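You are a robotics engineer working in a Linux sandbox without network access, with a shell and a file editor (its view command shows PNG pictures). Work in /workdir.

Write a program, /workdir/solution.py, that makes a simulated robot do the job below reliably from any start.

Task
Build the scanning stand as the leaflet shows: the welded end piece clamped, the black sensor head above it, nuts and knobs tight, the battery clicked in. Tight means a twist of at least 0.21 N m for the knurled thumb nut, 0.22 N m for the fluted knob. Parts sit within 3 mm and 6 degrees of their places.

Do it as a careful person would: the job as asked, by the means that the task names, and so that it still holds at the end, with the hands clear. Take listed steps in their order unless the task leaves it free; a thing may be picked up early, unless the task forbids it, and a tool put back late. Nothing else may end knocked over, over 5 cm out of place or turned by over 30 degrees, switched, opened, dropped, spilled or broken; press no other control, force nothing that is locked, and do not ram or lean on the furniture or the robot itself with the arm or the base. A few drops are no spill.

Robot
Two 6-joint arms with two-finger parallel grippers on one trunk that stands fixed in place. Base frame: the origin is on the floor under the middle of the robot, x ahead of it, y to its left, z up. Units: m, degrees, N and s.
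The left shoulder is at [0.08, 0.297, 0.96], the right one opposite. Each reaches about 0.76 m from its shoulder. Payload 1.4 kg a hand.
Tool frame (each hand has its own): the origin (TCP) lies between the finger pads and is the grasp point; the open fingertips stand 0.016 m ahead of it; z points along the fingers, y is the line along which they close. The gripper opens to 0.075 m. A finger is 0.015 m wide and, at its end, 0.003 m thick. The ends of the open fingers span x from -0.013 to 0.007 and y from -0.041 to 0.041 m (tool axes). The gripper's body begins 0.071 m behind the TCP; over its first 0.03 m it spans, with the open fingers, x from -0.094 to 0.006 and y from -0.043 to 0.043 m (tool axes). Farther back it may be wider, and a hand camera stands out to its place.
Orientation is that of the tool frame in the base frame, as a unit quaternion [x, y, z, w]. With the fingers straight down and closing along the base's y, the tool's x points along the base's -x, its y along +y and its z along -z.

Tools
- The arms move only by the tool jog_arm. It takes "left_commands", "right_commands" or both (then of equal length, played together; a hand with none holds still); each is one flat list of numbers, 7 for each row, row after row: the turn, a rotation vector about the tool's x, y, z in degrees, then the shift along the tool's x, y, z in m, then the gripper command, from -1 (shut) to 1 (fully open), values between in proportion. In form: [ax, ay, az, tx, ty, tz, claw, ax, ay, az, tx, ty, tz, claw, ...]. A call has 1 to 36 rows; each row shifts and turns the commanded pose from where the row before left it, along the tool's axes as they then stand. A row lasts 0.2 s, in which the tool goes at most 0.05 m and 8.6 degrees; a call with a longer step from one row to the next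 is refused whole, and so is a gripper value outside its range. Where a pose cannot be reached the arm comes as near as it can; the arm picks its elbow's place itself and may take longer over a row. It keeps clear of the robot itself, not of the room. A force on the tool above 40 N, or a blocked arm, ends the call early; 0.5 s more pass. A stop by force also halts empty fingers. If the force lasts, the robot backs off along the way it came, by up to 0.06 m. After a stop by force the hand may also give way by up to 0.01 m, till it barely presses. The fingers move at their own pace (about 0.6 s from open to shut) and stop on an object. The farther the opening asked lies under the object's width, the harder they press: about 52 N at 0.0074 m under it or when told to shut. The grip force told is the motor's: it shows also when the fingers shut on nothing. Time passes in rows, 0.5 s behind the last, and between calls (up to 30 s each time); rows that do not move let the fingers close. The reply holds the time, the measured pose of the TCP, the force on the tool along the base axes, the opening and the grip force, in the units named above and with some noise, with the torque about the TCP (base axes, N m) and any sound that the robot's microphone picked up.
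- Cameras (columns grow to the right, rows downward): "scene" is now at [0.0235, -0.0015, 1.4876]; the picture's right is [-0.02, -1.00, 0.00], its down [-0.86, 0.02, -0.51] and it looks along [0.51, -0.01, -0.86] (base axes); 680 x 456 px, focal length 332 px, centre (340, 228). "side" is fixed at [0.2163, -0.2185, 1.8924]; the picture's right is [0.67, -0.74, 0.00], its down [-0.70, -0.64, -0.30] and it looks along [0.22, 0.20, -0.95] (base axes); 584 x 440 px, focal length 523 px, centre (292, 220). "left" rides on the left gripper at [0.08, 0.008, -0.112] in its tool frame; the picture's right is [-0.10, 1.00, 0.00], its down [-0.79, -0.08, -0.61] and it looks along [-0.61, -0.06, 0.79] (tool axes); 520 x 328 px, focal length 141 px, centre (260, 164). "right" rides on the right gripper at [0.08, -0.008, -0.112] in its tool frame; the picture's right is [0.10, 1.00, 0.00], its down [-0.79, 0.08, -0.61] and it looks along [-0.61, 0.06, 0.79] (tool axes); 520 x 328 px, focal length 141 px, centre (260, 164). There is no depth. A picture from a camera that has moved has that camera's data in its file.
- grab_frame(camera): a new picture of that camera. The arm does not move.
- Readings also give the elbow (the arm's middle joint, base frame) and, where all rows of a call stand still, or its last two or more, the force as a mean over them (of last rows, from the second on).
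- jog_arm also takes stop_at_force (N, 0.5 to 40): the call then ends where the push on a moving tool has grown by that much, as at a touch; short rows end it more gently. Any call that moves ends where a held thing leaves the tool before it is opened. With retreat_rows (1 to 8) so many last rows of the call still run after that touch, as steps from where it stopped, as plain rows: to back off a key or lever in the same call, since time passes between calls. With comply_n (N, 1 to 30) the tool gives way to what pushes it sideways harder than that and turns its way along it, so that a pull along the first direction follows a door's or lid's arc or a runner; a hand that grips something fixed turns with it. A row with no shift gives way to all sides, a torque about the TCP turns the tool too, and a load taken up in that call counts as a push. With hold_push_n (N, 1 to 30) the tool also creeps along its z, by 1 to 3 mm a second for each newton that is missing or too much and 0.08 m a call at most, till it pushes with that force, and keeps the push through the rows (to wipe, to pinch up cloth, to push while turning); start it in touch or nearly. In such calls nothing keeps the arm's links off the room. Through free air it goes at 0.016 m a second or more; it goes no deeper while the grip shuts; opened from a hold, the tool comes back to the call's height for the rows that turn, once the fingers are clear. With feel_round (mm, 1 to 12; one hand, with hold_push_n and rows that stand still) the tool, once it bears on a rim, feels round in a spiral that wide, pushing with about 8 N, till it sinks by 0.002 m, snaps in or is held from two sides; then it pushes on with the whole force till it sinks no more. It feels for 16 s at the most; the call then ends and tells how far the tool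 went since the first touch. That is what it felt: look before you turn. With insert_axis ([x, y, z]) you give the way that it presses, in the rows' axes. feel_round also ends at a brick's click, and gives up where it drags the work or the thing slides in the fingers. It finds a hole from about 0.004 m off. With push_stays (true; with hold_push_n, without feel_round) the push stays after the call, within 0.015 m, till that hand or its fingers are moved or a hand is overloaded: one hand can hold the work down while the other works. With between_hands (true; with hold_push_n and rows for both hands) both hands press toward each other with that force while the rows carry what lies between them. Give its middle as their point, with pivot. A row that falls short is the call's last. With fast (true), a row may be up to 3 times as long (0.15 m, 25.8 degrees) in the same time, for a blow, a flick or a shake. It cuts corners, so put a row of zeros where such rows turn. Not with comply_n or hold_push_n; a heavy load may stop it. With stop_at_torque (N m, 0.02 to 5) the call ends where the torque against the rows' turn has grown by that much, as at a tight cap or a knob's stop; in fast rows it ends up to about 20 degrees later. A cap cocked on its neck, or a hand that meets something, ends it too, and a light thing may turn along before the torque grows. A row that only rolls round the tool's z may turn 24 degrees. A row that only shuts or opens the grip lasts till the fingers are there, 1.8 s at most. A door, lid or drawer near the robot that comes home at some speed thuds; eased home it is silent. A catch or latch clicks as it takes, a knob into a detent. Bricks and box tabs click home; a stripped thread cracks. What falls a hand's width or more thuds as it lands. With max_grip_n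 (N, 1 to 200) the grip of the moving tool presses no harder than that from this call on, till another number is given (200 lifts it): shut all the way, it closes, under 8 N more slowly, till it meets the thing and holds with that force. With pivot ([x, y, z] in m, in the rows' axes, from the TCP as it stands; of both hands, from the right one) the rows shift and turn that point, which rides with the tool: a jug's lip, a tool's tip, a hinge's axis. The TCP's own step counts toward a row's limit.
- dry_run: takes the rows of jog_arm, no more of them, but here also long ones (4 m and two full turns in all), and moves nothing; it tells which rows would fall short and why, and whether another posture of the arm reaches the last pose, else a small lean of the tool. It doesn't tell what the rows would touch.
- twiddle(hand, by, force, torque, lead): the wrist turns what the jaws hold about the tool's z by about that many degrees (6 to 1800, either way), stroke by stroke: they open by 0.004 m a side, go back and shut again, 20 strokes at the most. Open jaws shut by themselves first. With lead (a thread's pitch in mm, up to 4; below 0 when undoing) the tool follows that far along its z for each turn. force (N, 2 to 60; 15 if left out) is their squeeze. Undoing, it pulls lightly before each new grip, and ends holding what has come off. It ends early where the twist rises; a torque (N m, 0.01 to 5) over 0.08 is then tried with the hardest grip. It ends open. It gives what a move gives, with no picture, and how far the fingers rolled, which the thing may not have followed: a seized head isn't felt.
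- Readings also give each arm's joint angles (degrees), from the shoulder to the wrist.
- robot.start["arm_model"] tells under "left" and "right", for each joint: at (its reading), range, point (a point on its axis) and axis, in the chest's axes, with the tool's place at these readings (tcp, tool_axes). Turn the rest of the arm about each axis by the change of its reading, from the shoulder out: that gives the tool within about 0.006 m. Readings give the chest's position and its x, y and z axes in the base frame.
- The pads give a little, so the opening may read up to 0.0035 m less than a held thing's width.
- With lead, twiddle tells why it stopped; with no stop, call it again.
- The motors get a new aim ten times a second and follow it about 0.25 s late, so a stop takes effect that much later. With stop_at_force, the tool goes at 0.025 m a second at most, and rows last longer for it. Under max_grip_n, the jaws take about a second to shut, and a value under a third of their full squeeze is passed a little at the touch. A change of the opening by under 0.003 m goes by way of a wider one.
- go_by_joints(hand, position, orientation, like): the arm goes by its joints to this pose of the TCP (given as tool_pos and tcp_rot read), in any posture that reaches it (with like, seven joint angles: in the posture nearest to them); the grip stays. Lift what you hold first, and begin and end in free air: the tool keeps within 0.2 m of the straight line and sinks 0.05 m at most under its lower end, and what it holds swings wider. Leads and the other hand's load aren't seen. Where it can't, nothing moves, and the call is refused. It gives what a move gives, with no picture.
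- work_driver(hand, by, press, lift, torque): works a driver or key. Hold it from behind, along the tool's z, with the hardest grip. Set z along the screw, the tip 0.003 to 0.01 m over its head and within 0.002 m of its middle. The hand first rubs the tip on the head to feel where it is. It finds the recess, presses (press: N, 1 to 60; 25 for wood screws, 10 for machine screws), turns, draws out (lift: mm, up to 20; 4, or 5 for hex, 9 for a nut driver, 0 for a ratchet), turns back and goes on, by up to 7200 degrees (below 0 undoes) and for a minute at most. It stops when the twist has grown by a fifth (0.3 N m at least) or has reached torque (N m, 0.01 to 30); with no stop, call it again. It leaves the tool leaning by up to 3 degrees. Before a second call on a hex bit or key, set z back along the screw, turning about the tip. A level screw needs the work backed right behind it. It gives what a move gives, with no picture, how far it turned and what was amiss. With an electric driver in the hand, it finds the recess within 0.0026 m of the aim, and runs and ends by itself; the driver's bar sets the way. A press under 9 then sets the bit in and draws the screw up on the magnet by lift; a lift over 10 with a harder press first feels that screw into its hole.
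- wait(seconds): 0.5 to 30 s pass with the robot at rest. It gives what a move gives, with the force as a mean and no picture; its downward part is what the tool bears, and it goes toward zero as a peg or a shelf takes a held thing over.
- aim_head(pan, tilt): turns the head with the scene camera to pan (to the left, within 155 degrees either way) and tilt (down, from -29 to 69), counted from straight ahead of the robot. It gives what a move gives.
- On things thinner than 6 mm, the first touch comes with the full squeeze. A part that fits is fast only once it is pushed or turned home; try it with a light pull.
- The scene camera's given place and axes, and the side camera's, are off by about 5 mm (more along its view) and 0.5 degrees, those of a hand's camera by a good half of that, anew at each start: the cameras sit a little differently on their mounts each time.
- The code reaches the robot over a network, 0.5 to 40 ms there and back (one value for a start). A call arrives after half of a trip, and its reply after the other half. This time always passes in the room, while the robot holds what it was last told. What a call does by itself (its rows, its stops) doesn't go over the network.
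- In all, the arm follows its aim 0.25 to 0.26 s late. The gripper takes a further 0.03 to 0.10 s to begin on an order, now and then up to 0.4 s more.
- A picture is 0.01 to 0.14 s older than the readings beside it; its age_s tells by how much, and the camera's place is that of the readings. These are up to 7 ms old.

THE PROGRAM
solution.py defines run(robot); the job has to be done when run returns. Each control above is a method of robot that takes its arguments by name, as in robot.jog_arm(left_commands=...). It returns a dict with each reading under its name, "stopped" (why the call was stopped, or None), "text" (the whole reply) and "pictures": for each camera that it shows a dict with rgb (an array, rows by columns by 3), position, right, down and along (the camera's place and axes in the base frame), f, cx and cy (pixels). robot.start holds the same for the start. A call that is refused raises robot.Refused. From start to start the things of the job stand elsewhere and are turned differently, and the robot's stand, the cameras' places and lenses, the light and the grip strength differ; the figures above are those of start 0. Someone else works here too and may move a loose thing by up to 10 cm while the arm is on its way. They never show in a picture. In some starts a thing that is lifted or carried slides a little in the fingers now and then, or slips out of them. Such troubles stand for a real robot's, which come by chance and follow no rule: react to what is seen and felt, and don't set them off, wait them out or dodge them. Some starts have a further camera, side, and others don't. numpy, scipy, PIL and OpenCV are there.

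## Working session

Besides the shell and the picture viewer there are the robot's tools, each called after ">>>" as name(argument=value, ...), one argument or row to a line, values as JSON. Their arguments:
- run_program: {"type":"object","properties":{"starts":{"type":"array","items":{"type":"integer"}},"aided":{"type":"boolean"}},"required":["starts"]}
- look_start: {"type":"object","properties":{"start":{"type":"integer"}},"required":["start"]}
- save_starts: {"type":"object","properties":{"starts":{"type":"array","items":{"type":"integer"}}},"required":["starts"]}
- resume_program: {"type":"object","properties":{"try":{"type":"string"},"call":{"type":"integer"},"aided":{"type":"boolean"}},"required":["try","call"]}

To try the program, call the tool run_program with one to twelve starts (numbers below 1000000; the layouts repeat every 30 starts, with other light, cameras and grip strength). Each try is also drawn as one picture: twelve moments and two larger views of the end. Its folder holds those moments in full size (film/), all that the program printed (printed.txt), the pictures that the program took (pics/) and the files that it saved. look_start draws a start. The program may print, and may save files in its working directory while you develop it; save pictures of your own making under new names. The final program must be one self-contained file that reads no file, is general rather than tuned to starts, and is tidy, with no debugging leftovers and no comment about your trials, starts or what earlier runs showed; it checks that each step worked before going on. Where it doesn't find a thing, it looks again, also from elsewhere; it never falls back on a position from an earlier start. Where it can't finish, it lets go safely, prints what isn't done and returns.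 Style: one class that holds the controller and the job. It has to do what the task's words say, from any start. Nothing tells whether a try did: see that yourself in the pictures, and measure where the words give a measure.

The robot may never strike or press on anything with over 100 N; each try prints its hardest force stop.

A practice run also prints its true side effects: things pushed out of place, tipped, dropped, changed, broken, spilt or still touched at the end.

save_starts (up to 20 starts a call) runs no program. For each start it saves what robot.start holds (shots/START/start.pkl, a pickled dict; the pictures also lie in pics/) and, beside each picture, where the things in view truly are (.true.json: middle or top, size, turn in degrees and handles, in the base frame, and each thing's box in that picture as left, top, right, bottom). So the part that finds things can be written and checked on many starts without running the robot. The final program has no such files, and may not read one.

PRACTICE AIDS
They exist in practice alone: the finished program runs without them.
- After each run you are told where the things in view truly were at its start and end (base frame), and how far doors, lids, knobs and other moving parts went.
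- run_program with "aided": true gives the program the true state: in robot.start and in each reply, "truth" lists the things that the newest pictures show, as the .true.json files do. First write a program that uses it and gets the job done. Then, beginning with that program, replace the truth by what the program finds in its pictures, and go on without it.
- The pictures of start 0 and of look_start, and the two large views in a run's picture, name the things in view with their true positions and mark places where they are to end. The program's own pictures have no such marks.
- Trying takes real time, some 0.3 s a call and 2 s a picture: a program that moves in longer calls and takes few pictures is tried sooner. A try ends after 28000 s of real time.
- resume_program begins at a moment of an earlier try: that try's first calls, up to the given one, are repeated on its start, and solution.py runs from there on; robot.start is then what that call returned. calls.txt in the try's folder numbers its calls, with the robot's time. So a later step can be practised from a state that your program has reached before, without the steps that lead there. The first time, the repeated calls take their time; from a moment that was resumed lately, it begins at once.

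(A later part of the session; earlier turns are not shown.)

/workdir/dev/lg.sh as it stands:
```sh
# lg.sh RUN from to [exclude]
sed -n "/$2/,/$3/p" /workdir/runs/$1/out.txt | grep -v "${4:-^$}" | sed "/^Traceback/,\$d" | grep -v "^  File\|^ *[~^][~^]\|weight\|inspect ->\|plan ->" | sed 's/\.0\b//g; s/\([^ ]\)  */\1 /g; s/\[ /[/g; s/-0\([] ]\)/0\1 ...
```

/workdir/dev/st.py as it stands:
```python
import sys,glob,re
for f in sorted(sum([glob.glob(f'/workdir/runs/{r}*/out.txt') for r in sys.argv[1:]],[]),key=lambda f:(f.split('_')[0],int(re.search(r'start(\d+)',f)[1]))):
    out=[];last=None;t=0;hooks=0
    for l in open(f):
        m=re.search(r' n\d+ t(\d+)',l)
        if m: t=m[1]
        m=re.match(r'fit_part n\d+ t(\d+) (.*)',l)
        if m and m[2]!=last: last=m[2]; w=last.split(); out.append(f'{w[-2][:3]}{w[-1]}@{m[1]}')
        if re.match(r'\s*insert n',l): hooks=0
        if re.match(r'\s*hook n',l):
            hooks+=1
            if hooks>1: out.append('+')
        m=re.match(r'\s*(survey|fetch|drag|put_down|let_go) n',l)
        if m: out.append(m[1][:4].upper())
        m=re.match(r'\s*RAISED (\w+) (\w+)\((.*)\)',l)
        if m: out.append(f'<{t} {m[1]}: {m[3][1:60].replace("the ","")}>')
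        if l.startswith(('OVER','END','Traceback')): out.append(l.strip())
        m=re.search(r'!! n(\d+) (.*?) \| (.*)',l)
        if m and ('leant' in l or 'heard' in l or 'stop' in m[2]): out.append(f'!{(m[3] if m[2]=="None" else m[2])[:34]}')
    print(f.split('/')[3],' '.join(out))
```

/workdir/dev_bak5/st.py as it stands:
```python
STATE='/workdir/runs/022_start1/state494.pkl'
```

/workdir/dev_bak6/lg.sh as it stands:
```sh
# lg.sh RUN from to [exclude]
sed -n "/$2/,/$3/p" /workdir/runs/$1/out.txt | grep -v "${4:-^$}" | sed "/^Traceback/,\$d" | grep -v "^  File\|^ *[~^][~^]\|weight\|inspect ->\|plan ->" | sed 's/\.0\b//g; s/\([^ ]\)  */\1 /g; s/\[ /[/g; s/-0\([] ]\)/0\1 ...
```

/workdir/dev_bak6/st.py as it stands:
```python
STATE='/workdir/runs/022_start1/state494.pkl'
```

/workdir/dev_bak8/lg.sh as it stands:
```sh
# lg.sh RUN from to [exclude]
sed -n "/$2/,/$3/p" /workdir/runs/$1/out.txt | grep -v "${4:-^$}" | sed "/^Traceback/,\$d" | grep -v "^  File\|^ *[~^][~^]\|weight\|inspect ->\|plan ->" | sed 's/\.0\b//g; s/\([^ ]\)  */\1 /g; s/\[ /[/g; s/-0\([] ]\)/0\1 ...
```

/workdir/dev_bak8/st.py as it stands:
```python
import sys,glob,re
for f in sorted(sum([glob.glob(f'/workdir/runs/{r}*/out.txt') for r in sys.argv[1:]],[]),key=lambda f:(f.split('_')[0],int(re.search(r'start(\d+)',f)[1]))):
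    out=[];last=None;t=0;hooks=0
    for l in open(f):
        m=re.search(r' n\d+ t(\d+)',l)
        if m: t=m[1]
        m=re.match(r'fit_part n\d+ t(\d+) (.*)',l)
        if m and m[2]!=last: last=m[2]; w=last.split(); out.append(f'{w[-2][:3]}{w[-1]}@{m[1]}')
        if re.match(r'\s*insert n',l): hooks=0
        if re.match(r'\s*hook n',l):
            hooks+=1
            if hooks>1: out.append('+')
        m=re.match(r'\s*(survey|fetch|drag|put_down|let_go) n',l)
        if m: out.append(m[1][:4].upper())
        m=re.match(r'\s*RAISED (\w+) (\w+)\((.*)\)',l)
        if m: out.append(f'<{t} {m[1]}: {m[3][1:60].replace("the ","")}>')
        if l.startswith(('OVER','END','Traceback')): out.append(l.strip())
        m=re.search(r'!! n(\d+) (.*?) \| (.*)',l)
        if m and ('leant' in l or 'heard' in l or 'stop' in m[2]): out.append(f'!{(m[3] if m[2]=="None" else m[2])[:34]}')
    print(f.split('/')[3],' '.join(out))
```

>>> run_program(
  starts=[60,63,64,65,66,67,71,74,75,76,77,86],
  aided=true,
)

```text
start 60: the program ran to its end; ended at 2573 s after 1527 calls; force stops 0; side effects: none; picture: runs/036_start60/film.png
truly, at the start (base frame, m): rest button middle [0.553, 0.239, 0.754], turned 57.0 degrees; rest button middle [0.263, -0.014, 0.754], turned -134.0 degrees; rest button middle [0.499, 0.181, 0.754], turned -120.0 degrees; locating pin middle [0.342, 0.188, 0.761], turned -50.0 degrees; locating pin middle [0.634, 0.236, 0.761], turned -163.0 degrees; reference target middle [0.515, 0.303, 0.768], turned 177.0 degrees; reference target middle [0.308, 0.289, 0.768], turned -28.0 degrees; welded end piece middle [0.46, -0.42, 0.761], turned 52.0 degrees; strap clamp middle [0.463, 0.375, 0.754], turned -90.0 degrees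; strap clamp middle [0.779, 0.312, 0.746], turned 55.0 degrees; square post middle [0.595, 0.35, 0.83], turned -90.0 degrees; square post middle [0.595, 0.286, 0.83], turned -90.0 degrees; sensor bridge middle [0.326, 0.0, 0.762], turned -90.0 degrees; black sensor head middle [0.333, -0.239, 0.78], turned 9.0 degrees; knurled thumb nut middle [0.321, 0.444, 0.748], turned 137.0 degrees; knurled thumb nut middle [0.701, 0.436, 0.748], turned -40.0 degrees
truly, at the end (base frame, m): rest button middle [0.455, 0.0, 0.762], turned -1.0 degrees; rest button middle [0.509, 0.05, 0.762], turned -14.0 degrees; locating pin middle [0.455, -0.05, 0.768], turned 22.0 degrees; locating pin middle [0.455, 0.05, 0.768], turned -179.0 degrees; reference target middle [0.544, -0.1, 0.776], turned 135.0 degrees; reference target middle [0.42, 0.1, 0.776], turned -28.0 degrees; welded end piece middle [0.482, 0.0, 0.797], turned -90.0 degrees; strap clamp middle [0.482, -0.081, 0.775], turned -90.0 degrees; strap clamp middle [0.482, 0.081, 0.775], turned 90.0 degrees; square post middle [0.482, 0.148, 0.848], turned -92.0 degrees; square post middle [0.482, -0.148, 0.848], turned 179.0 degrees; sensor bridge middle [0.482, 0.0, 0.922], turned -90.0 degrees; black sensor head middle [0.482, -0.001, 0.94], turned -91.0 degrees; knurled thumb nut middle [0.482, -0.084, 0.797], turned -5.0 degrees; knurled thumb nut middle [0.482, 0.084, 0.797], turned -53.0 degrees; fluted knob middle [0.482, -0.148, 0.933], turned -107.0 degrees
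Mishap: the rest button slipped out of the fingers.

start 63: the program ran to its end; ended at 2547 s after 1516 calls; force stops 0; side effects: none; picture: runs/036_start63/film.png
truly, at the start (base frame, m): rest button middle [0.628, 0.139, 0.754], turned 79.0 degrees; rest button middle [0.281, 0.209, 0.754], turned -120.0 degrees; rest button middle [0.384, 0.468, 0.754], turned 6.0 degrees; locating pin middle [0.283, 0.357, 0.761], turned 149.0 degrees; locating pin middle [0.496, 0.183, 0.761], turned 146.0 degrees; reference target middle [0.522, 0.276, 0.768], turned 139.0 degrees; reference target middle [0.602, 0.21, 0.768], turned 78.0 degrees; welded end piece middle [0.36, -0.252, 0.761], turned 16.0 degrees; strap clamp middle [0.463, 0.375, 0.754], turned -90.0 degrees; strap clamp middle [0.517, 0.375, 0.754], turned -90.0 degrees; square post middle [0.595, 0.35, 0.83], turned -90.0 degrees; square post middle [0.595, 0.286, 0.83], turned -90.0 degrees; sensor bridge middle [0.326, 0.0, 0.762], turned -90.0 degrees; black sensor head middle [0.724, -0.298, 0.78], turned 104.0 degrees; knurled thumb nut middle [0.505, 0.481, 0.748], turned -153.0 degrees; knurled thumb nut middle [0.568, 0.461, 0.748], turned -45.0 degrees
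truly, at the end (base frame, m): rest button middle [0.509, -0.05, 0.762], turned -161.0 degrees; rest button middle [0.509, 0.05, 0.762], turned 23.0 degrees; rest button middle [0.455, 0.0, 0.762], turned 24.0 degrees; locating pin middle [0.455, 0.05, 0.768], turned 104.0 degrees; locating pin middle [0.455, -0.05, 0.768], turned -149.0 degrees; reference target middle [0.42, 0.1, 0.776], turned -113.0 degrees; reference target middle [0.544, -0.1, 0.776], turned 37.0 degrees; welded end piece middle [0.483, 0.0, 0.797], turned -90.0 degrees; strap clamp middle [0.481, 0.081, 0.775], turned 89.0 degrees; strap clamp middle [0.482, -0.082, 0.775], turned -90.0 degrees; square post middle [0.482, 0.148, 0.848], turned -91.0 degrees; square post middle [0.482, -0.148, 0.848], turned 178.0 degrees; sensor bridge middle [0.482, -0.001, 0.922], turned -90.0 degrees; black sensor head middle [0.482, -0.001, 0.94], turned 89.0 degrees; knurled thumb nut middle [0.482, 0.084, 0.797], turned -54.0 degrees; knurled thumb nut middle [0.482, -0.084, 0.797], turned -99.0 degrees
Mishap: the rest button is not between the fingers.

start 64: the program ran to its end; ended at 2217 s after 1146 calls; force stops 0; side effects: none; picture: runs/036_start64/film.png
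truly, at the start (base frame, m): rest button middle [0.373, 0.277, 0.754], turned -63.0 degrees; rest button middle [0.269, 0.492, 0.754], turned 139.0 degrees; rest button middle [0.272, 0.115, 0.754], turned 56.0 degrees; locating pin middle [0.28, 0.232, 0.761], turned -67.0 degrees; locating pin middle [0.512, 0.561, 0.761], turned 64.0 degrees; reference target middle [0.332, 0.215, 0.768], turned -69.0 degrees; reference target middle [0.517, 0.515, 0.768], turned 101.0 degrees; welded end piece middle [0.382, -0.203, 0.761], turned 2.0 degrees; strap clamp middle [0.463, 0.475, 0.754], turned -90.0 degrees; strap clamp middle [0.673, 0.46, 0.746], turned -100.0 degrees; square post middle [0.595, 0.45, 0.83], turned -90.0 degrees; square post middle [0.595, 0.386, 0.83], turned -90.0 degrees; sensor bridge middle [0.61, 0.087, 0.748], turned 87.0 degrees; black sensor head middle [0.526, -0.181, 0.78], turned 85.0 degrees; knurled thumb nut middle [0.456, 0.338, 0.748], turned 76.0 degrees; knurled thumb nut middle [0.495, 0.406, 0.748], turned 104.0 degrees
truly, at the end (base frame, m): rest button middle [0.509, 0.15, 0.762], turned 3.0 degrees; rest button middle [0.455, 0.1, 0.762], turned -24.0 degrees; rest button middle [0.509, 0.05, 0.762], turned 176.0 degrees; locating pin middle [0.455, 0.05, 0.768], turned 83.0 degrees; locating pin middle [0.455, 0.15, 0.768], turned -102.0 degrees; reference target middle [0.544, 0.0, 0.776], turned -173.0 degrees; reference target middle [0.42, 0.2, 0.776], turned 175.0 degrees; welded end piece middle [0.482, 0.099, 0.797], turned -90.0 degrees; strap clamp middle [0.482, 0.018, 0.775], turned -89.0 degrees; strap clamp middle [0.482, 0.18, 0.775], turned 90.0 degrees; square post middle [0.376, 0.614, 0.826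], turned -90.0 degrees; square post middle [0.55, 0.162, 0.78], turned -78.0 degrees; sensor bridge middle [0.61, 0.087, 0.748], turned 86.0 degrees; black sensor head middle [0.302, -0.096, 0.78], turned -180.0 degrees; knurled thumb nut middle [0.482, 0.016, 0.797], turned 134.0 degrees; knurled thumb nut middle [0.482, 0.184, 0.797], turned 94.0 degrees
Mishap: the welded end piece slipped out of the fingers.
Mishap: the square post slipped out of the fingers.
Mishap: no hand can get at the square post.
Mishap: no hand can get at the square post.
Mishap: no hand can get at the square post.
Mishap: no hand can get at the square post.
Mishap: no hand can get at the square post.
Mishap: no hand can get at the square post.
Mishap: no hand can get at the square post.
Mishap: no hand can get at the square post.
Mishap: the square post is not where it was.
Not done: square post 1 is not fitted.
Not done: square post 2 is not fitted.
Not done: sensor bridge 1 is not fitted.
Not done: fluted knob 1 is not fitted.
Not done: fluted knob 2 is not fitted.
Not done: black sensor head 1 is not fitted.
Not done: battery 1 is not fitted.

start 65: the program ran to its end; ended at 2605 s after 1481 calls; force stops 0; side effects: none; picture: runs/036_start65/film.png
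truly, at the start (base frame, m): rest button middle [0.458, 0.471, 0.754], turned -81.0 degrees; rest button middle [0.476, 0.26, 0.754], turned -81.0 degrees; rest button middle [0.612, 0.118, 0.754], turned 138.0 degrees; locating pin middle [0.27, 0.289, 0.761], turned 39.0 degrees; locating pin middle [0.488, 0.307, 0.761], turned 98.0 degrees; reference target middle [0.499, 0.217, 0.768], turned -77.0 degrees; reference target middle [0.286, 0.237, 0.768], turned 16.0 degrees; welded end piece middle [0.708, -0.361, 0.761], turned -68.0 degrees; strap clamp middle [0.463, 0.375, 0.754], turned -90.0 degrees; strap clamp middle [0.683, 0.309, 0.746], turned 122.0 degrees; square post middle [0.595, 0.35, 0.83], turned -90.0 degrees; square post middle [0.595, 0.286, 0.83], turned -90.0 degrees; sensor bridge middle [0.318, -0.016, 0.762], turned 93.0 degrees; black sensor head middle [0.375, -0.245, 0.78], turned -155.0 degrees; knurled thumb nut middle [0.398, 0.479, 0.748], turned 91.0 degrees; knurled thumb nut middle [0.624, -0.002, 0.748], turned -144.0 degrees
truly, at the end (base frame, m): rest button middle [0.455, 0.0, 0.762], turned 141.0 degrees; rest button middle [0.509, 0.05, 0.762], turned -77.0 degrees; rest button middle [0.509, -0.05, 0.762], turned 124.0 degrees; reference target middle [0.544, -0.1, 0.776], turned -17.0 degrees; reference target middle [0.42, 0.1, 0.776], turned 15.0 degrees; welded end piece middle [0.483, 0.0, 0.797], turned -90.0 degrees; strap clamp middle [0.481, 0.081, 0.775], turned 90.0 degrees; strap clamp middle [0.481, -0.081, 0.775], turned -90.0 degrees; square post middle [0.482, 0.148, 0.848], turned -92.0 degrees; square post middle [0.482, -0.148, 0.848], turned 180.0 degrees; sensor bridge middle [0.482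, 0.0, 0.922], turned -90.0 degrees; black sensor head middle [0.482, 0.001, 0.94], turned -91.0 degrees; knurled thumb nut middle [0.482, 0.084, 0.797], turned 155.0 degrees; knurled thumb nut middle [0.482, -0.084, 0.797], turned 167.0 degrees; fluted knob middle [0.482, -0.148, 0.933], turned -86.0 degrees; fluted knob middle [0.482, 0.148, 0.933], turned 161.0 degrees

start 66: the program ran to its end; ended at 1350 s after 608 calls; force stops 0; side effects: none; picture: runs/036_start66/film.png
truly, at the start (base frame, m): rest button middle [0.288, 0.389, 0.754], turned -98.0 degrees; rest button middle [0.479, 0.135, 0.754], turned 153.0 degrees; rest button middle [0.776, 0.193, 0.754], turned -60.0 degrees; locating pin middle [0.277, 0.196, 0.761], turned 97.0 degrees; locating pin middle [0.607, 0.358, 0.761], turned 14.0 degrees; reference target middle [0.278, 0.24, 0.768], turned -66.0 degrees; reference target middle [0.654, 0.094, 0.768], turned 91.0 degrees; welded end piece middle [0.469, -0.487, 0.761], turned 144.0 degrees; strap clamp middle [0.333, 0.333, 0.746], turned -177.0 degrees; strap clamp middle [0.656, 0.03, 0.746], turned -84.0 degrees; square post middle [0.595, 0.25, 0.83], turned -90.0 degrees; square post middle [0.595, 0.186, 0.83], turned -90.0 degrees; sensor bridge middle [0.326, -0.1, 0.762], turned -90.0 degrees; black sensor head middle [0.463, -0.313, 0.78], turned -84.0 degrees; knurled thumb nut middle [0.279, 0.135, 0.748], turned 140.0 degrees; knurled thumb nut middle [0.651, 0.157, 0.748], turned 167.0 degrees
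truly, at the end (base frame, m): rest button middle [0.288, 0.389, 0.754], turned -98.0 degrees; rest button middle [0.509, -0.15, 0.762], turned 29.0 degrees; rest button middle [0.759, 0.202, 0.75], turned -20.0 degrees; locating pin middle [0.277, 0.196, 0.761], turned 97.0 degrees; locating pin middle [0.607, 0.358, 0.761], turned 14.0 degrees; reference target middle [0.278, 0.24, 0.768], turned -66.0 degrees; reference target middle [0.654, 0.094, 0.768], turned 91.0 degrees; welded end piece middle [0.469, -0.487, 0.761], turned 144.0 degrees; strap clamp middle [0.333, 0.333, 0.746], turned -177.0 degrees; strap clamp middle [0.656, 0.03, 0.746], turned -84.0 degrees; square post middle [0.496, 0.414, 0.826], turned -44.0 degrees; square post middle [0.488, 0.164, 0.826], turned -67.0 degrees; sensor bridge middle [0.326, -0.1, 0.762], turned -90.0 degrees; black sensor head middle [0.463, -0.313, 0.78], turned -84.0 degrees; knurled thumb nut middle [0.279, 0.135, 0.748], turned 140.0 degrees; knurled thumb nut middle [0.651, 0.157, 0.748], turned 167.0 degrees
Mishap: the rest button is not where it was.
Mishap: the rest button is not where it was.
Mishap: the rest button is not where it was.
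Mishap: the rest button is not where it was.
Mishap: the rest button is not where it was.
Mishap: the rest button is not where it was.
Mishap: the rest button is not where it was.
Mishap: the rest button is not where it was.
Mishap: the rest button is not where it was.
Mishap: the rest button is not where it was.
Not done: rest button 2 is not fitted.
Not done: rest button 3 is not fitted.
Not done: locating pin 1 is not fitted.
Not done: locating pin 2 is not fitted.
Not done: welded end piece 1 is not fitted.
Not done: strap clamp 1 is not fitted.
Not done: strap clamp 2 is not fitted.
Not done: knurled thumb nut 1 is not fitted.
Not done: knurled thumb nut 2 is not fitted.
Not done: reference target 1 is not fitted.
Not done: reference target 2 is not fitted.
Not done: square post 1 is not fitted.
Not done: square post 2 is not fitted.
Not done: sensor bridge 1 is not fitted.
Not done: fluted knob 1 is not fitted.
Not done: fluted knob 2 is not fitted.
Not done: black sensor head 1 is not fitted.
Not done: battery 1 is not fitted.

start 67: the program ran to its end; ended at 2420 s after 1368 calls; force stops 0; side effects: none; picture: runs/036_start67/film.png
truly, at the start (base frame, m): rest button middle [0.343, 0.551, 0.754], turned -56.0 degrees; rest button middle [0.548, 0.523, 0.754], turned 108.0 degrees; rest button middle [0.525, 0.48, 0.754], turned -114.0 degrees; locating pin middle [0.261, 0.442, 0.761], turned -34.0 degrees; locating pin middle [0.486, 0.377, 0.761], turned -150.0 degrees; reference target middle [0.298, 0.321, 0.768], turned -25.0 degrees; reference target middle [0.615, 0.207, 0.768], turned -111.0 degrees; welded end piece middle [0.349, -0.255, 0.761], turned -121.0 degrees; strap clamp middle [0.732, 0.459, 0.746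], turned -153.0 degrees; strap clamp middle [0.656, 0.314, 0.746], turned -99.0 degrees; square post middle [0.595, 0.4, 0.83], turned -90.0 degrees; square post middle [0.595, 0.336, 0.83], turned -90.0 degrees; sensor bridge middle [0.326, 0.05, 0.762], turned -90.0 degrees; black sensor head middle [0.67, -0.229, 0.78], turned -111.0 degrees; knurled thumb nut middle [0.405, 0.487, 0.748], turned 66.0 degrees; knurled thumb nut middle [0.635, 0.152, 0.748], turned 136.0 degrees
truly, at the end (base frame, m): rest button middle [0.455, 0.05, 0.762], turned 144.0 degrees; rest button middle [0.509, 0.1, 0.762], turned 141.0 degrees; rest button middle [0.509, 0.0, 0.762], turned -74.0 degrees; locating pin middle [0.455, 0.1, 0.768], turned 3.0 degrees; locating pin middle [0.455, 0.0, 0.768], turned -11.0 degrees; reference target middle [0.42, 0.15, 0.776], turned 81.0 degrees; reference target middle [0.544, -0.05, 0.776], turned -82.0 degrees; welded end piece middle [0.483, 0.05, 0.797], turned -90.0 degrees; strap clamp middle [0.483, 0.13, 0.775], turned 90.0 degrees; strap clamp middle [0.482, -0.031, 0.775], turned -92.0 degrees; square post middle [0.482, 0.198, 0.848], turned -91.0 degrees; square post middle [0.482, -0.098, 0.848], turned -91.0 degrees; sensor bridge middle [0.482, 0.049, 0.922], turned 90.0 degrees; black sensor head middle [0.482, 0.049, 0.94], turned -89.0 degrees; knurled thumb nut middle [0.482, 0.134, 0.797], turned -151.0 degrees; knurled thumb nut middle [0.482, -0.034, 0.797], turned 169.0 degrees

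start 71: the program ran to its end; ended at 943 s after 458 calls; force stops 0; side effects: none; picture: runs/036_start71/film.png
truly, at the start (base frame, m): rest button middle [0.279, 0.184, 0.754], turned -52.0 degrees; rest button middle [0.532, 0.222, 0.754], turned 129.0 degrees; rest button middle [0.573, 0.134, 0.754], turned -43.0 degrees; locating pin middle [0.721, 0.125, 0.761], turned 139.0 degrees; locating pin middle [0.303, 0.378, 0.761], turned 177.0 degrees; reference target middle [0.718, 0.241, 0.768], turned 66.0 degrees; reference target middle [0.656, 0.327, 0.768], turned 79.0 degrees; welded end piece middle [0.359, -0.344, 0.761], turned 154.0 degrees; strap clamp middle [0.46, 0.285, 0.746], turned 142.0 degrees; strap clamp middle [0.521, 0.285, 0.746], turned -119.0 degrees; square post middle [0.595, 0.3, 0.83], turned -90.0 degrees; square post middle [0.595, 0.236, 0.83], turned -90.0 degrees; sensor bridge middle [0.326, -0.05, 0.762], turned -90.0 degrees; black sensor head middle [0.642, -0.499, 0.78], turned 115.0 degrees; knurled thumb nut middle [0.48, 0.433, 0.748], turned 105.0 degrees; knurled thumb nut middle [0.643, 0.115, 0.748], turned -117.0 degrees
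truly, at the end (base frame, m): rest button middle [0.455, -0.05, 0.762], turned 133.0 degrees; rest button middle [0.509, 0.0, 0.762], turned 164.0 degrees; rest button middle [0.509, -0.1, 0.762], turned 18.0 degrees; locating pin middle [0.753, 0.121, 0.748], turned 84.0 degrees; locating pin middle [0.303, 0.378, 0.761], turned 177.0 degrees; reference target middle [0.718, 0.241, 0.768], turned 66.0 degrees; reference target middle [0.656, 0.327, 0.768], turned 79.0 degrees; welded end piece middle [0.359, -0.344, 0.761], turned 154.0 degrees; strap clamp middle [0.46, 0.285, 0.746], turned 142.0 degrees; strap clamp middle [0.521, 0.285, 0.746], turned -119.0 degrees; square post middle [0.595, 0.3, 0.83], turned -90.0 degrees; square post middle [0.397, 0.428, 0.826], turned 90.0 degrees; sensor bridge middle [0.326, -0.05, 0.762], turned -90.0 degrees; black sensor head middle [0.642, -0.499, 0.78], turned 115.0 degrees; knurled thumb nut middle [0.48, 0.433, 0.748], turned 105.0 degrees; knurled thumb nut middle [0.643, 0.115, 0.748], turned -117.0 degrees
Mishap: the rest button has been moved.
Mishap: the locating pin is not where it was.
Mishap: no hand can get at the locating pin.
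Mishap: no hand can get at the locating pin.
Mishap: no hand can get at the locating pin.
Mishap: no hand can get at the locating pin.
Mishap: no hand can get at the locating pin.
Mishap: no hand can get at the locating pin.
Mishap: no hand can get at the locating pin.
Mishap: no hand can get at the locating pin.
Mishap: no hand can get at the locating pin.
Not done: locating pin 1 is not fitted.
Not done: locating pin 2 is not fitted.
Not done: welded end piece 1 is not fitted.
Not done: strap clamp 1 is not fitted.
Not done: strap clamp 2 is not fitted.
Not done: knurled thumb nut 1 is not fitted.
Not done: knurled thumb nut 2 is not fitted.
Not done: reference target 1 is not fitted.
Not done: reference target 2 is not fitted.
Not done: square post 1 is not fitted.
Not done: square post 2 is not fitted.
Not done: sensor bridge 1 is not fitted.
Not done: fluted knob 1 is not fitted.
Not done: fluted knob 2 is not fitted.
Not done: black sensor head 1 is not fitted.
Not done: battery 1 is not fitted.

start 74: the program ran to its end; ended at 2369 s after 1446 calls; force stops 0; side effects: none; picture: runs/036_start74/film.png
truly, at the start (base frame, m): rest button middle [0.303, 0.404, 0.754], turned -57.0 degrees; rest button middle [0.478, 0.301, 0.754], turned 11.0 degrees; rest button middle [0.727, 0.405, 0.754], turned 134.0 degrees; locating pin middle [0.604, 0.128, 0.761], turned -113.0 degrees; locating pin middle [0.344, 0.239, 0.761], turned 107.0 degrees; reference target middle [0.535, 0.32, 0.768], turned -138.0 degrees; reference target middle [0.6, 0.234, 0.768], turned 168.0 degrees; welded end piece middle [0.484, -0.309, 0.761], turned -98.0 degrees; strap clamp middle [0.447, 0.524, 0.746], turned -91.0 degrees; strap clamp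 middle [0.509, 0.451, 0.754], turned 108.0 degrees; square post middle [0.595, 0.4, 0.83], turned -90.0 degrees; square post middle [0.595, 0.336, 0.83], turned -90.0 degrees; sensor bridge middle [0.326, 0.05, 0.762], turned -90.0 degrees; black sensor head middle [0.478, -0.169, 0.78], turned -101.0 degrees; knurled thumb nut middle [0.274, 0.265, 0.748], turned 152.0 degrees; knurled thumb nut middle [0.552, 0.542, 0.748], turned 142.0 degrees
truly, at the end (base frame, m): rest button middle [0.509, 0.1, 0.762], turned -172.0 degrees; rest button middle [0.509, 0.0, 0.762], turned -143.0 degrees; rest button middle [0.455, 0.05, 0.762], turned -95.0 degrees; locating pin middle [0.455, 0.0, 0.768], turned 159.0 degrees; locating pin middle [0.455, 0.1, 0.768], turned 122.0 degrees; reference target middle [0.42, 0.15, 0.776], turned 14.0 degrees; reference target middle [0.544, -0.05, 0.776], turned 110.0 degrees; welded end piece middle [0.482, 0.05, 0.797], turned -90.0 degrees; strap clamp middle [0.482, 0.131, 0.775], turned 90.0 degrees; strap clamp middle [0.482, -0.031, 0.775], turned -90.0 degrees; square post middle [0.482, 0.198, 0.848], turned -92.0 degrees; square post middle [0.482, -0.098, 0.848], turned -91.0 degrees; sensor bridge middle [0.482, 0.05, 0.922], turned 90.0 degrees; black sensor head middle [0.482, 0.05, 0.94], turned -90.0 degrees; knurled thumb nut middle [0.482, -0.034, 0.797], turned 138.0 degrees; knurled thumb nut middle [0.482, 0.134, 0.797], turned 84.0 degrees

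start 75: the program ran to its end; ended at 784 s after 504 calls; force stops 0; side effects: none; picture: runs/036_start75/film.png
truly, at the start (base frame, m): rest button middle [0.326, 0.326, 0.754], turned 126.0 degrees; rest button middle [0.558, 0.325, 0.754], turned 104.0 degrees; rest button middle [0.385, 0.254, 0.754], turned -154.0 degrees; locating pin middle [0.594, 0.321, 0.761], turned 87.0 degrees; locating pin middle [0.507, 0.308, 0.761], turned -53.0 degrees; reference target middle [0.364, 0.492, 0.768], turned 17.0 degrees; reference target middle [0.489, 0.259, 0.768], turned -21.0 degrees; welded end piece middle [0.394, -0.247, 0.761], turned -178.0 degrees; strap clamp middle [0.465, 0.378, 0.756], turned -29.0 degrees; strap clamp middle [0.555, 0.388, 0.753], turned -96.0 degrees; square post middle [0.645, 0.4, 0.83], turned -90.0 degrees; square post middle [0.645, 0.336, 0.83], turned -90.0 degrees; sensor bridge middle [0.376, 0.05, 0.762], turned -90.0 degrees; black sensor head middle [0.442, -0.397, 0.78], turned -24.0 degrees; knurled thumb nut middle [0.542, 0.537, 0.748], turned 25.0 degrees; knurled thumb nut middle [0.79, 0.339, 0.748], turned 29.0 degrees
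truly, at the end (base frame, m): rest button middle [0.505, 0.05, 0.762], turned 51.0 degrees; rest button middle [0.559, 0.1, 0.762], turned 42.0 degrees; rest button middle [0.559, 0.0, 0.762], turned -98.0 degrees; locating pin middle [0.505, 0.1, 0.768], turned -169.0 degrees; locating pin middle [0.505, 0.0, 0.768], turned 170.0 degrees; reference target middle [0.364, 0.492, 0.768], turned 17.0 degrees; reference target middle [0.489, 0.259, 0.768], turned -21.0 degrees; welded end piece middle [0.532, 0.05, 0.797], turned -90.0 degrees; strap clamp middle [0.532, -0.032, 0.776], turned -90.0 degrees; strap clamp middle [0.532, 0.13, 0.776], turned 90.0 degrees; square post middle [0.645, 0.4, 0.83], turned -90.0 degrees; square post middle [0.645, 0.336, 0.83], turned -90.0 degrees; sensor bridge middle [0.376, 0.05, 0.762], turned -90.0 degrees; black sensor head middle [0.442, -0.397, 0.78], turned -24.0 degrees; knurled thumb nut middle [0.542, 0.537, 0.748], turned 25.0 degrees; knurled thumb nut middle [0.79, 0.339, 0.748], turned 29.0 degrees
Mishap: no hand can get at the knurled thumb nut.
Mishap: no hand can get at the knurled thumb nut.
Mishap: no hand can get at the knurled thumb nut.
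Mishap: no hand can get at the knurled thumb nut.
Mishap: no hand can get at the knurled thumb nut.
Mishap: no hand can get at the knurled thumb nut.
Mishap: no hand can get at the knurled thumb nut.
Mishap: no hand can get at the knurled thumb nut.
Mishap: no hand can get at the knurled thumb nut.
Mishap: no hand can get at the knurled thumb nut.
Not done: knurled thumb nut 1 is not fitted.
Not done: knurled thumb nut 2 is not fitted.
Not done: reference target 1 is not fitted.
Not done: reference target 2 is not fitted.
Not done: square post 1 is not fitted.
Not done: square post 2 is not fitted.
Not done: sensor bridge 1 is not fitted.
Not done: fluted knob 1 is not fitted.
Not done: fluted knob 2 is not fitted.
Not done: black sensor head 1 is not fitted.
Not done: battery 1 is not fitted.

start 76: the program ran to its end; ended at 2347 s after 1319 calls; force stops 0; side effects: none; picture: runs/036_start76/film.png
truly, at the start (base frame, m): rest button middle [0.725, 0.264, 0.754], turned -170.0 degrees; rest button middle [0.269, 0.073, 0.754], turned 22.0 degrees; rest button middle [0.323, 0.454, 0.754], turned 66.0 degrees; locating pin middle [0.457, 0.237, 0.761], turned 60.0 degrees; locating pin middle [0.299, 0.196, 0.761], turned -154.0 degrees; reference target middle [0.677, 0.226, 0.768], turned 36.0 degrees; reference target middle [0.272, 0.246, 0.768], turned -133.0 degrees; welded end piece middle [0.397, -0.286, 0.761], turned -154.0 degrees; strap clamp middle [0.463, 0.375, 0.754], turned -90.0 degrees; strap clamp middle [0.517, 0.375, 0.754], turned -90.0 degrees; square post middle [0.595, 0.35, 0.83], turned -90.0 degrees; square post middle [0.595, 0.286, 0.83], turned -90.0 degrees; sensor bridge middle [0.326, 0.0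, 0.762], turned -90.0 degrees; black sensor head middle [0.798, -0.332, 0.78], turned 32.0 degrees; knurled thumb nut middle [0.386, 0.519, 0.748], turned -11.0 degrees; knurled thumb nut middle [0.626, 0.227, 0.748], turned -67.0 degrees
truly, at the end (base frame, m): rest button middle [0.509, 0.05, 0.762], turned -142.0 degrees; rest button middle [0.509, -0.05, 0.762], turned 112.0 degrees; rest button middle [0.455, 0.0, 0.762], turned 146.0 degrees; reference target middle [0.42, 0.1, 0.776], turned 34.0 degrees; reference target middle [0.544, -0.1, 0.776], turned 152.0 degrees; welded end piece middle [0.482, 0.0, 0.797], turned -90.0 degrees; strap clamp middle [0.482, 0.08, 0.775], turned 90.0 degrees; strap clamp middle [0.481, -0.082, 0.775], turned -90.0 degrees; square post middle [0.482, 0.148, 0.848], turned -92.0 degrees; square post middle [0.482, -0.148, 0.848], turned 179.0 degrees; sensor bridge middle [0.481, -0.001, 0.922], turned -90.0 degrees; black sensor head middle [0.481, -0.001, 0.94], turned 90.0 degrees; knurled thumb nut middle [0.482, 0.084, 0.797], turned -178.0 degrees; knurled thumb nut middle [0.482, -0.084, 0.797], turned 175.0 degrees; fluted knob middle [0.482, -0.148, 0.933], turned 19.0 degrees; fluted knob middle [0.482, 0.148, 0.933], turned 31.0 degrees
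Mishap: the rest button has been moved.

start 77: the program ran to its end; ended at 2402 s after 1489 calls; force stops 0; side effects: none; picture: runs/036_start77/film.png
truly, at the start (base frame, m): rest button middle [0.44, 0.164, 0.754], turned -120.0 degrees; rest button middle [0.627, 0.116, 0.754], turned -166.0 degrees; rest button middle [0.603, 0.167, 0.754], turned 142.0 degrees; locating pin middle [0.284, 0.224, 0.761], turned 154.0 degrees; locating pin middle [0.289, 0.375, 0.761], turned -43.0 degrees; reference target middle [0.302, 0.447, 0.768], turned -128.0 degrees; reference target middle [0.399, 0.424, 0.768], turned 55.0 degrees; welded end piece middle [0.409, -0.451, 0.761], turned -146.0 degrees; strap clamp middle [0.463, 0.325, 0.754], turned -90.0 degrees; strap clamp middle [0.517, 0.325, 0.754], turned -90.0 degrees; square post middle [0.595, 0.3, 0.83], turned -90.0 degrees; square post middle [0.595, 0.236, 0.83], turned -90.0 degrees; sensor bridge middle [0.326, -0.05, 0.762], turned -90.0 degrees; black sensor head middle [0.759, -0.344, 0.78], turned -99.0 degrees; knurled thumb nut middle [0.479, 0.23, 0.748], turned 154.0 degrees; knurled thumb nut middle [0.679, 0.274, 0.748], turned 167.0 degrees
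truly, at the end (base frame, m): rest button middle [0.509, 0.0, 0.762], turned -87.0 degrees; rest button middle [0.509, -0.1, 0.762], turned -150.0 degrees; rest button middle [0.455, -0.05, 0.762], turned 157.0 degrees; locating pin middle [0.455, 0.0, 0.768], turned 146.0 degrees; reference target middle [0.42, 0.05, 0.776], turned -174.0 degrees; reference target middle [0.544, -0.15, 0.776], turned 75.0 degrees; welded end piece middle [0.482, -0.05, 0.797], turned -90.0 degrees; strap clamp middle [0.482, -0.13, 0.775], turned -89.0 degrees; strap clamp middle [0.481, 0.031, 0.775], turned 90.0 degrees; square post middle [0.482, -0.198, 0.848], turned -91.0 degrees; square post middle [0.482, 0.098, 0.848], turned -91.0 degrees; sensor bridge middle [0.482, -0.05, 0.922], turned 90.0 degrees; black sensor head middle [0.482, -0.05, 0.94], turned -91.0 degrees; knurled thumb nut middle [0.482, -0.134, 0.797], turned 69.0 degrees; knurled thumb nut middle [0.482, 0.034, 0.797], turned 106.0 degrees; fluted knob middle [0.482, 0.098, 0.933], turned 54.0 degrees

start 86: the program ran to its end; ended at 2714 s after 1675 calls; force stops 0; side effects: none; picture: runs/036_start86/film.png
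truly, at the start (base frame, m): rest button middle [0.722, 0.294, 0.754], turned -79.0 degrees; rest button middle [0.57, 0.107, 0.754], turned -165.0 degrees; rest button middle [0.519, 0.118, 0.754], turned 114.0 degrees; locating pin middle [0.43, 0.281, 0.761], turned -103.0 degrees; locating pin middle [0.54, 0.206, 0.761], turned -38.0 degrees; reference target middle [0.571, 0.309, 0.768], turned -16.0 degrees; reference target middle [0.741, 0.218, 0.768], turned 51.0 degrees; welded end piece middle [0.406, -0.473, 0.761], turned -8.0 degrees; strap clamp middle [0.463, 0.275, 0.754], turned -90.0 degrees; strap clamp middle [0.517, 0.275, 0.754], turned -90.0 degrees; square post middle [0.595, 0.25, 0.83], turned -90.0 degrees; square post middle [0.595, 0.186, 0.83], turned -90.0 degrees; sensor bridge middle [0.284, -0.043, 0.758], turned -90.0 degrees; black sensor head middle [0.81, -0.379, 0.78], turned 135.0 degrees; knurled thumb nut middle [0.487, 0.373, 0.748], turned 160.0 degrees; knurled thumb nut middle [0.558, 0.372, 0.748], turned -64.0 degrees
truly, at the end (base frame, m): rest button middle [0.455, -0.1, 0.762], turned -95.0 degrees; rest button middle [0.509, -0.15, 0.762], turned -172.0 degrees; rest button middle [0.509, -0.05, 0.762], turned 153.0 degrees; locating pin middle [0.455, -0.05, 0.768], turned -147.0 degrees; locating pin middle [0.455, -0.15, 0.768], turned -57.0 degrees; reference target middle [0.42, 0.0, 0.776], turned -63.0 degrees; reference target middle [0.544, -0.2, 0.776], turned 76.0 degrees; welded end piece middle [0.482, -0.1, 0.797], turned -90.0 degrees; strap clamp middle [0.483, -0.019, 0.775], turned 92.0 degrees; strap clamp middle [0.483, -0.181, 0.776], turned -93.0 degrees; square post middle [0.482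, 0.048, 0.848], turned -91.0 degrees; square post middle [0.482, -0.248, 0.848], turned -90.0 degrees; sensor bridge middle [0.482, -0.1, 0.922], turned 90.0 degrees; black sensor head middle [0.483, -0.1, 0.94], turned -91.0 degrees; knurled thumb nut middle [0.482, -0.184, 0.797], turned 72.0 degrees; knurled thumb nut middle [0.482, -0.016, 0.797], turned -98.0 degrees
```

```bash
cd /workdir/dev; cut -c1-200 /tmp/o1.txt /tmp/o2.txt; python3 st.py 036 | sed 's/ [a-z]*[0-9]@[0-9]*//g; s/!heard: [a-z]*//g' | cut -c1-330
```

```text
60 789s pos-l pos-l drag[-98.0, 54.0] cla-l<c1.4 roll-0 b30> cla-l
90 809s cla-l cla-l cla-r pos-l pos-l drag[-98.0, 54.0] cla-l cla-l
120 374s pos-l pos-l drag[-98.0, 54.0] cla-l<c1.4 roll0 b31> cla-l
150 215s cla-l cla-l cla-r pos-l pos-l drag[-98.0, 54.0] cla-l<c1.4 roll0 b28> cla-l cla-l
66 733s EARLY pos-l pos-l pos-l drag[-110.0, 48.0] but-l drag[-39.0, 7.0] cla-l<c1.5 roll9 b24> cla-l cla-r
75 15s X[258.0, 289.0, 8.0] thumb nut hea-r hea-l hea-l
105 283s pos-l pos-l X[258.0, 289.0, 8.0] thumb nut
135 497s pos-l pos-l X[258.0, 289.0, 8.0] thumb nut
56 435s drag[-111.0, 12.0] hea-r
86 380s drag[-111.0, 12.0] hea-r
116 162s EARLY drag[-111.0, 12.0]
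76 347s hea-r<c1.9 roll-5 b34> hea-r
106 152s hea-r<c1.9 roll-6 b32> hea-r
64 450s pos-l drag[-32.0, -116.0] cla-l<c1.6 roll-18 b38> cla-l
65 333s pos-l cla-l<c1.7 roll3 b30> cla-l cla-r nut-r<c1.6 roll0 b37> nut-r
67 143s drag[-12.0, -21.0] cla-l<c3.4 roll15 b27> cla-l pos-l cla-l<c1.9 roll-0 b25> cla-l cla-r cla-l
036_start60 SURV SURV <201 inspect: reference target is not where it was'> !stopped in row 7 (left hand): the  <284 fit_part: rest button slipped out of fingers'> SURV FETC FETC FETC DRAG + + !stopped in row 21 (left hand): the !stopped (left hand): the held thin  END 2573.2
036_start63 SURV <145 inspect: rest button is not where it was'> <172 inspect: rest button is not where it was'> <182 inspect: rest button is not where it was'> <218 inspect: rest button is not where it was'> <229 inspect: rest button is not where it was'> <248 inspect: rest button is not where it was'> <257 inspect: rest button
036_start64 SURV FETC FETC + !stopped in row 9 (left hand): the  <632 fit_part: welded end piece slipped out of fingers'> SURV FETC !stopped in row 15 (left hand): the <1530 fit_part: square post slipped out of fingers'> SURV <1547 inspect: square post is not where it was'> <1612 inspect: square post is not where it was'> FETC <
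036_start65 SURV + FETC FETC FETC FETC FETC + !stopped in row 16 (left hand): the   END 2605.2
036_start66 + + + FETC FETC FETC DRAG <447 inspect: rest button is not where it was'> SURV <468 inspect: rest button is not where it was'> <482 inspect: rest button is not where it was'> FETC DRAG <578 inspect: rest button is not where it was'> FETC DRAG <643 inspect: rest button is not where it was'> SURV <664 inspect: rest but
036_start67 + FETC DRAG FETC FETC FETC FETC !stopped in row 26 (right hand): th + !stopped in row 20 (left hand): the  END 2419.9
036_start71 SURV FETC FETC <373 track: rest button has been moved'> SURV FETC FETC FETC DRAG <732 inspect: locating pin is not where it was'> SURV FETC <778 fetch: no hand can get at locating pin'> FETC <800 fetch: no hand can get at locating pin'> FETC <819 fetch: no hand can get at locating pin'> FETC <838 fetch: no hand can g
036_start74 SURV <137 inspect: rest button is not where it was'> SURV FETC + + + + +  END 2369.3
036_start75 FETC <605 fetch: no hand can get at knurled thumb nut'> FETC <623 fetch: no hand can get at knurled thumb nut'> FETC <642 fetch: no hand can get at knurled thumb nut'> FETC <659 fetch: no hand can get at knurled thumb nut'> FETC <678 fetch: no hand can get at knurled thumb nut'> FETC <696 fetch: no hand can get at kn
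036_start76 FETC FETC <355 track: rest button has been moved'> SURV !stopped in row 17 (left hand): the !stopped in row 15 (left hand): the FETC  END 2346.8
036_start77 SURV FETC FETC + + +  END 2402.4
036_start86 SURV <123 inspect: rest button is not where it was'> SURV + + + + + + FETC + + + FETC DRAG  END 2714.4
```

```bash
cd /workdir/dev; W=190 sh lg.sh 036_start71 "fit_part.*locating pin 0" "no hand" " b \[\|look#" | head -50
```

```text
fit_part n300 t565 locating pin 0
  inspect n300 t565 locating pin
    measured locating pin [240.2 173.1 -1.1 -1 -0.4 -1.3] 2.6 true-mine [-1.1 1.6 1.6] yaw 139
  plan n308 t588 locating pin target[-27 -50 8 0 0 0] seat 0
  fetch n308 t588 locating pin
    dragging -> left grip[-8.9 1.6 44.7 -46.7 118.4 -40.7] -> [178.3 209.8 -1.1 -1 -0.4 -1.3] seat 0 c16 q[-8.4 62 -9 -111.1 -6.9 54.4]
    dragging -> left grip[-9.6 1.3 43.6 65.1 99.8 26.1] -> [124.7 205.5 -1.1 -1 -0.4 -1.3] seat 0 c13.9 q[-19.6 54.4 13.1 -130.5 4.6 -50.2]
    obstacle -> square post
    inspect n308 t588 square post
      measured square post [-14.6 230.8 -0.2 0.1 -0.3 -0.1] 2.4 true-mine [0.9 0.3 -0.3] yaw -90
    fetch n314 t627 square post [240.1 173.4 19.4]
      lifting -> left grip[-1 0 100.2 0 -171 0] -> [-81.9 476.3 0 0 0 -90] seat None c0 q[8.1 30 12.9 -43.9 8.3 -98.6]
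      lifting -> left grip[-1 0 100.2 0 -171 0] -> [13.2 254.4 0 0 0 90] seat None c0 q[-4.1 49.9 -21.6 -28.7 -9.6 93.7]
      pick n314 t627 square post left grip[-1 0 100.2 0 -171 0] -> [-81.9 476.3 0 0 0 -90] seat None c0 q[8.1 30 12.9 -43.9 8.3 -98.6]
        track -> found 0.94/136 amt [0.3 -0.2 -0.2 0.5 0.8 -0.1]
        track -> found 0.90/225 amt [0.1 0.3 -0.4 0 0.4 -0.7]
      place n324 t657 gap 17.6 force [2.3 -0.6 -2.7] hold err [-4.7 0 8.8 0 -1 0]
      hold found 0.88/152 amt [-0.1 -1.2 -1.9 -0.1 -0.3] > [69.3 -242.3 30.5 1.1 -1.5 177.4] -2.7
      hold found 0.90/143 amt [-0.2 -0.1 0.3 0.1 -0.1] > [-7.5 -0.6 2.5 0.1 1.8 0.2] 0.5
      release n331 t669 left
  inspect n334 t673 locating pin
    measured locating pin [240.7 174.1 0.3 0.2 -0.8 178.8] 2.5 true-mine [-1.8 1.1 0.2] yaw 139
  plan n340 t686 locating pin target[-27 -50 8 0 0 0] seat 0
  fetch n340 t686 locating pin
    dragging -> left grip[9.4 -3.8 44.9 113.8 -82.2 -82.6] -> [137.5 235.2 0.3 0.2 -0.8 178.8] seat 0 c14.3 q[-13.3 53.9 12.7 -129.2 -6.8 -55.7]
    lifting -> left grip[12.8 -1.6 36.5 -152.8 14.1 89.7] -> [-23.9 207.7 7.9 -75.7 -58.1 -58.1] seat None c5.3 q[0.9 60.4 -12.9 -39 -29.7 85.4]
    drag n340 t686 locating pin left grip[9.4 -3.8 44.9 113.8 -82.2 -82.6] -> [137.5 235.2 0.3 0.2 -0.8 178.8] seat 0 c14.3 q[-13.3 53.9 12.7 -129.2 -6.8 -55.7]
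      track -> found 0.90/111 amt [0.2 -0.4 -0.2 -0.2 0.1 0]
  inspect n348 t732 locating pin
    RAISED inspect LookupError('the locating pin is not where it was') 
recover n354 t742 
CHECKPOINT 358 real 1477 cpu 242
fit_part n358 t748 locating pin 0
  survey n358 t748 locating pin
    scene#89
    inspect n361 t753 locating pin
      measured locating pin [250.9 173.8 9 4.9 89.7 -4.9] 2.2 true-mine [-0.3 -0.6 -1.1] yaw 84
  inspect n367 t766 locating pin
    measured locating pin [250.8 173.5 9.3 4.5 89.7 -4.6] 2.2 true-mine [-0.2 -0.5 -1.4] yaw 84
  plan n373 t778 locating pin target[-27 -50 8 0 0 0] seat 0
  fetch n373 t778 locating pin
    dragging -> R
    dragging -> R
    RAISED fetch RuntimeError('no hand can get at the locating pin') 
fit_part n377 t789 locating pin 0
  inspect n377 t789 locating pin
    measured locating pin [253.4 174.3 7.2 4.9 89.2 -5] 1.7 true-mine [-2.8 -1.1 0.6] yaw 84
  plan n383 t800 locating pin target[-27 -50 8 0 0 0] seat 0
  fetch n383 t800 locating pin
    dragging -> R
```

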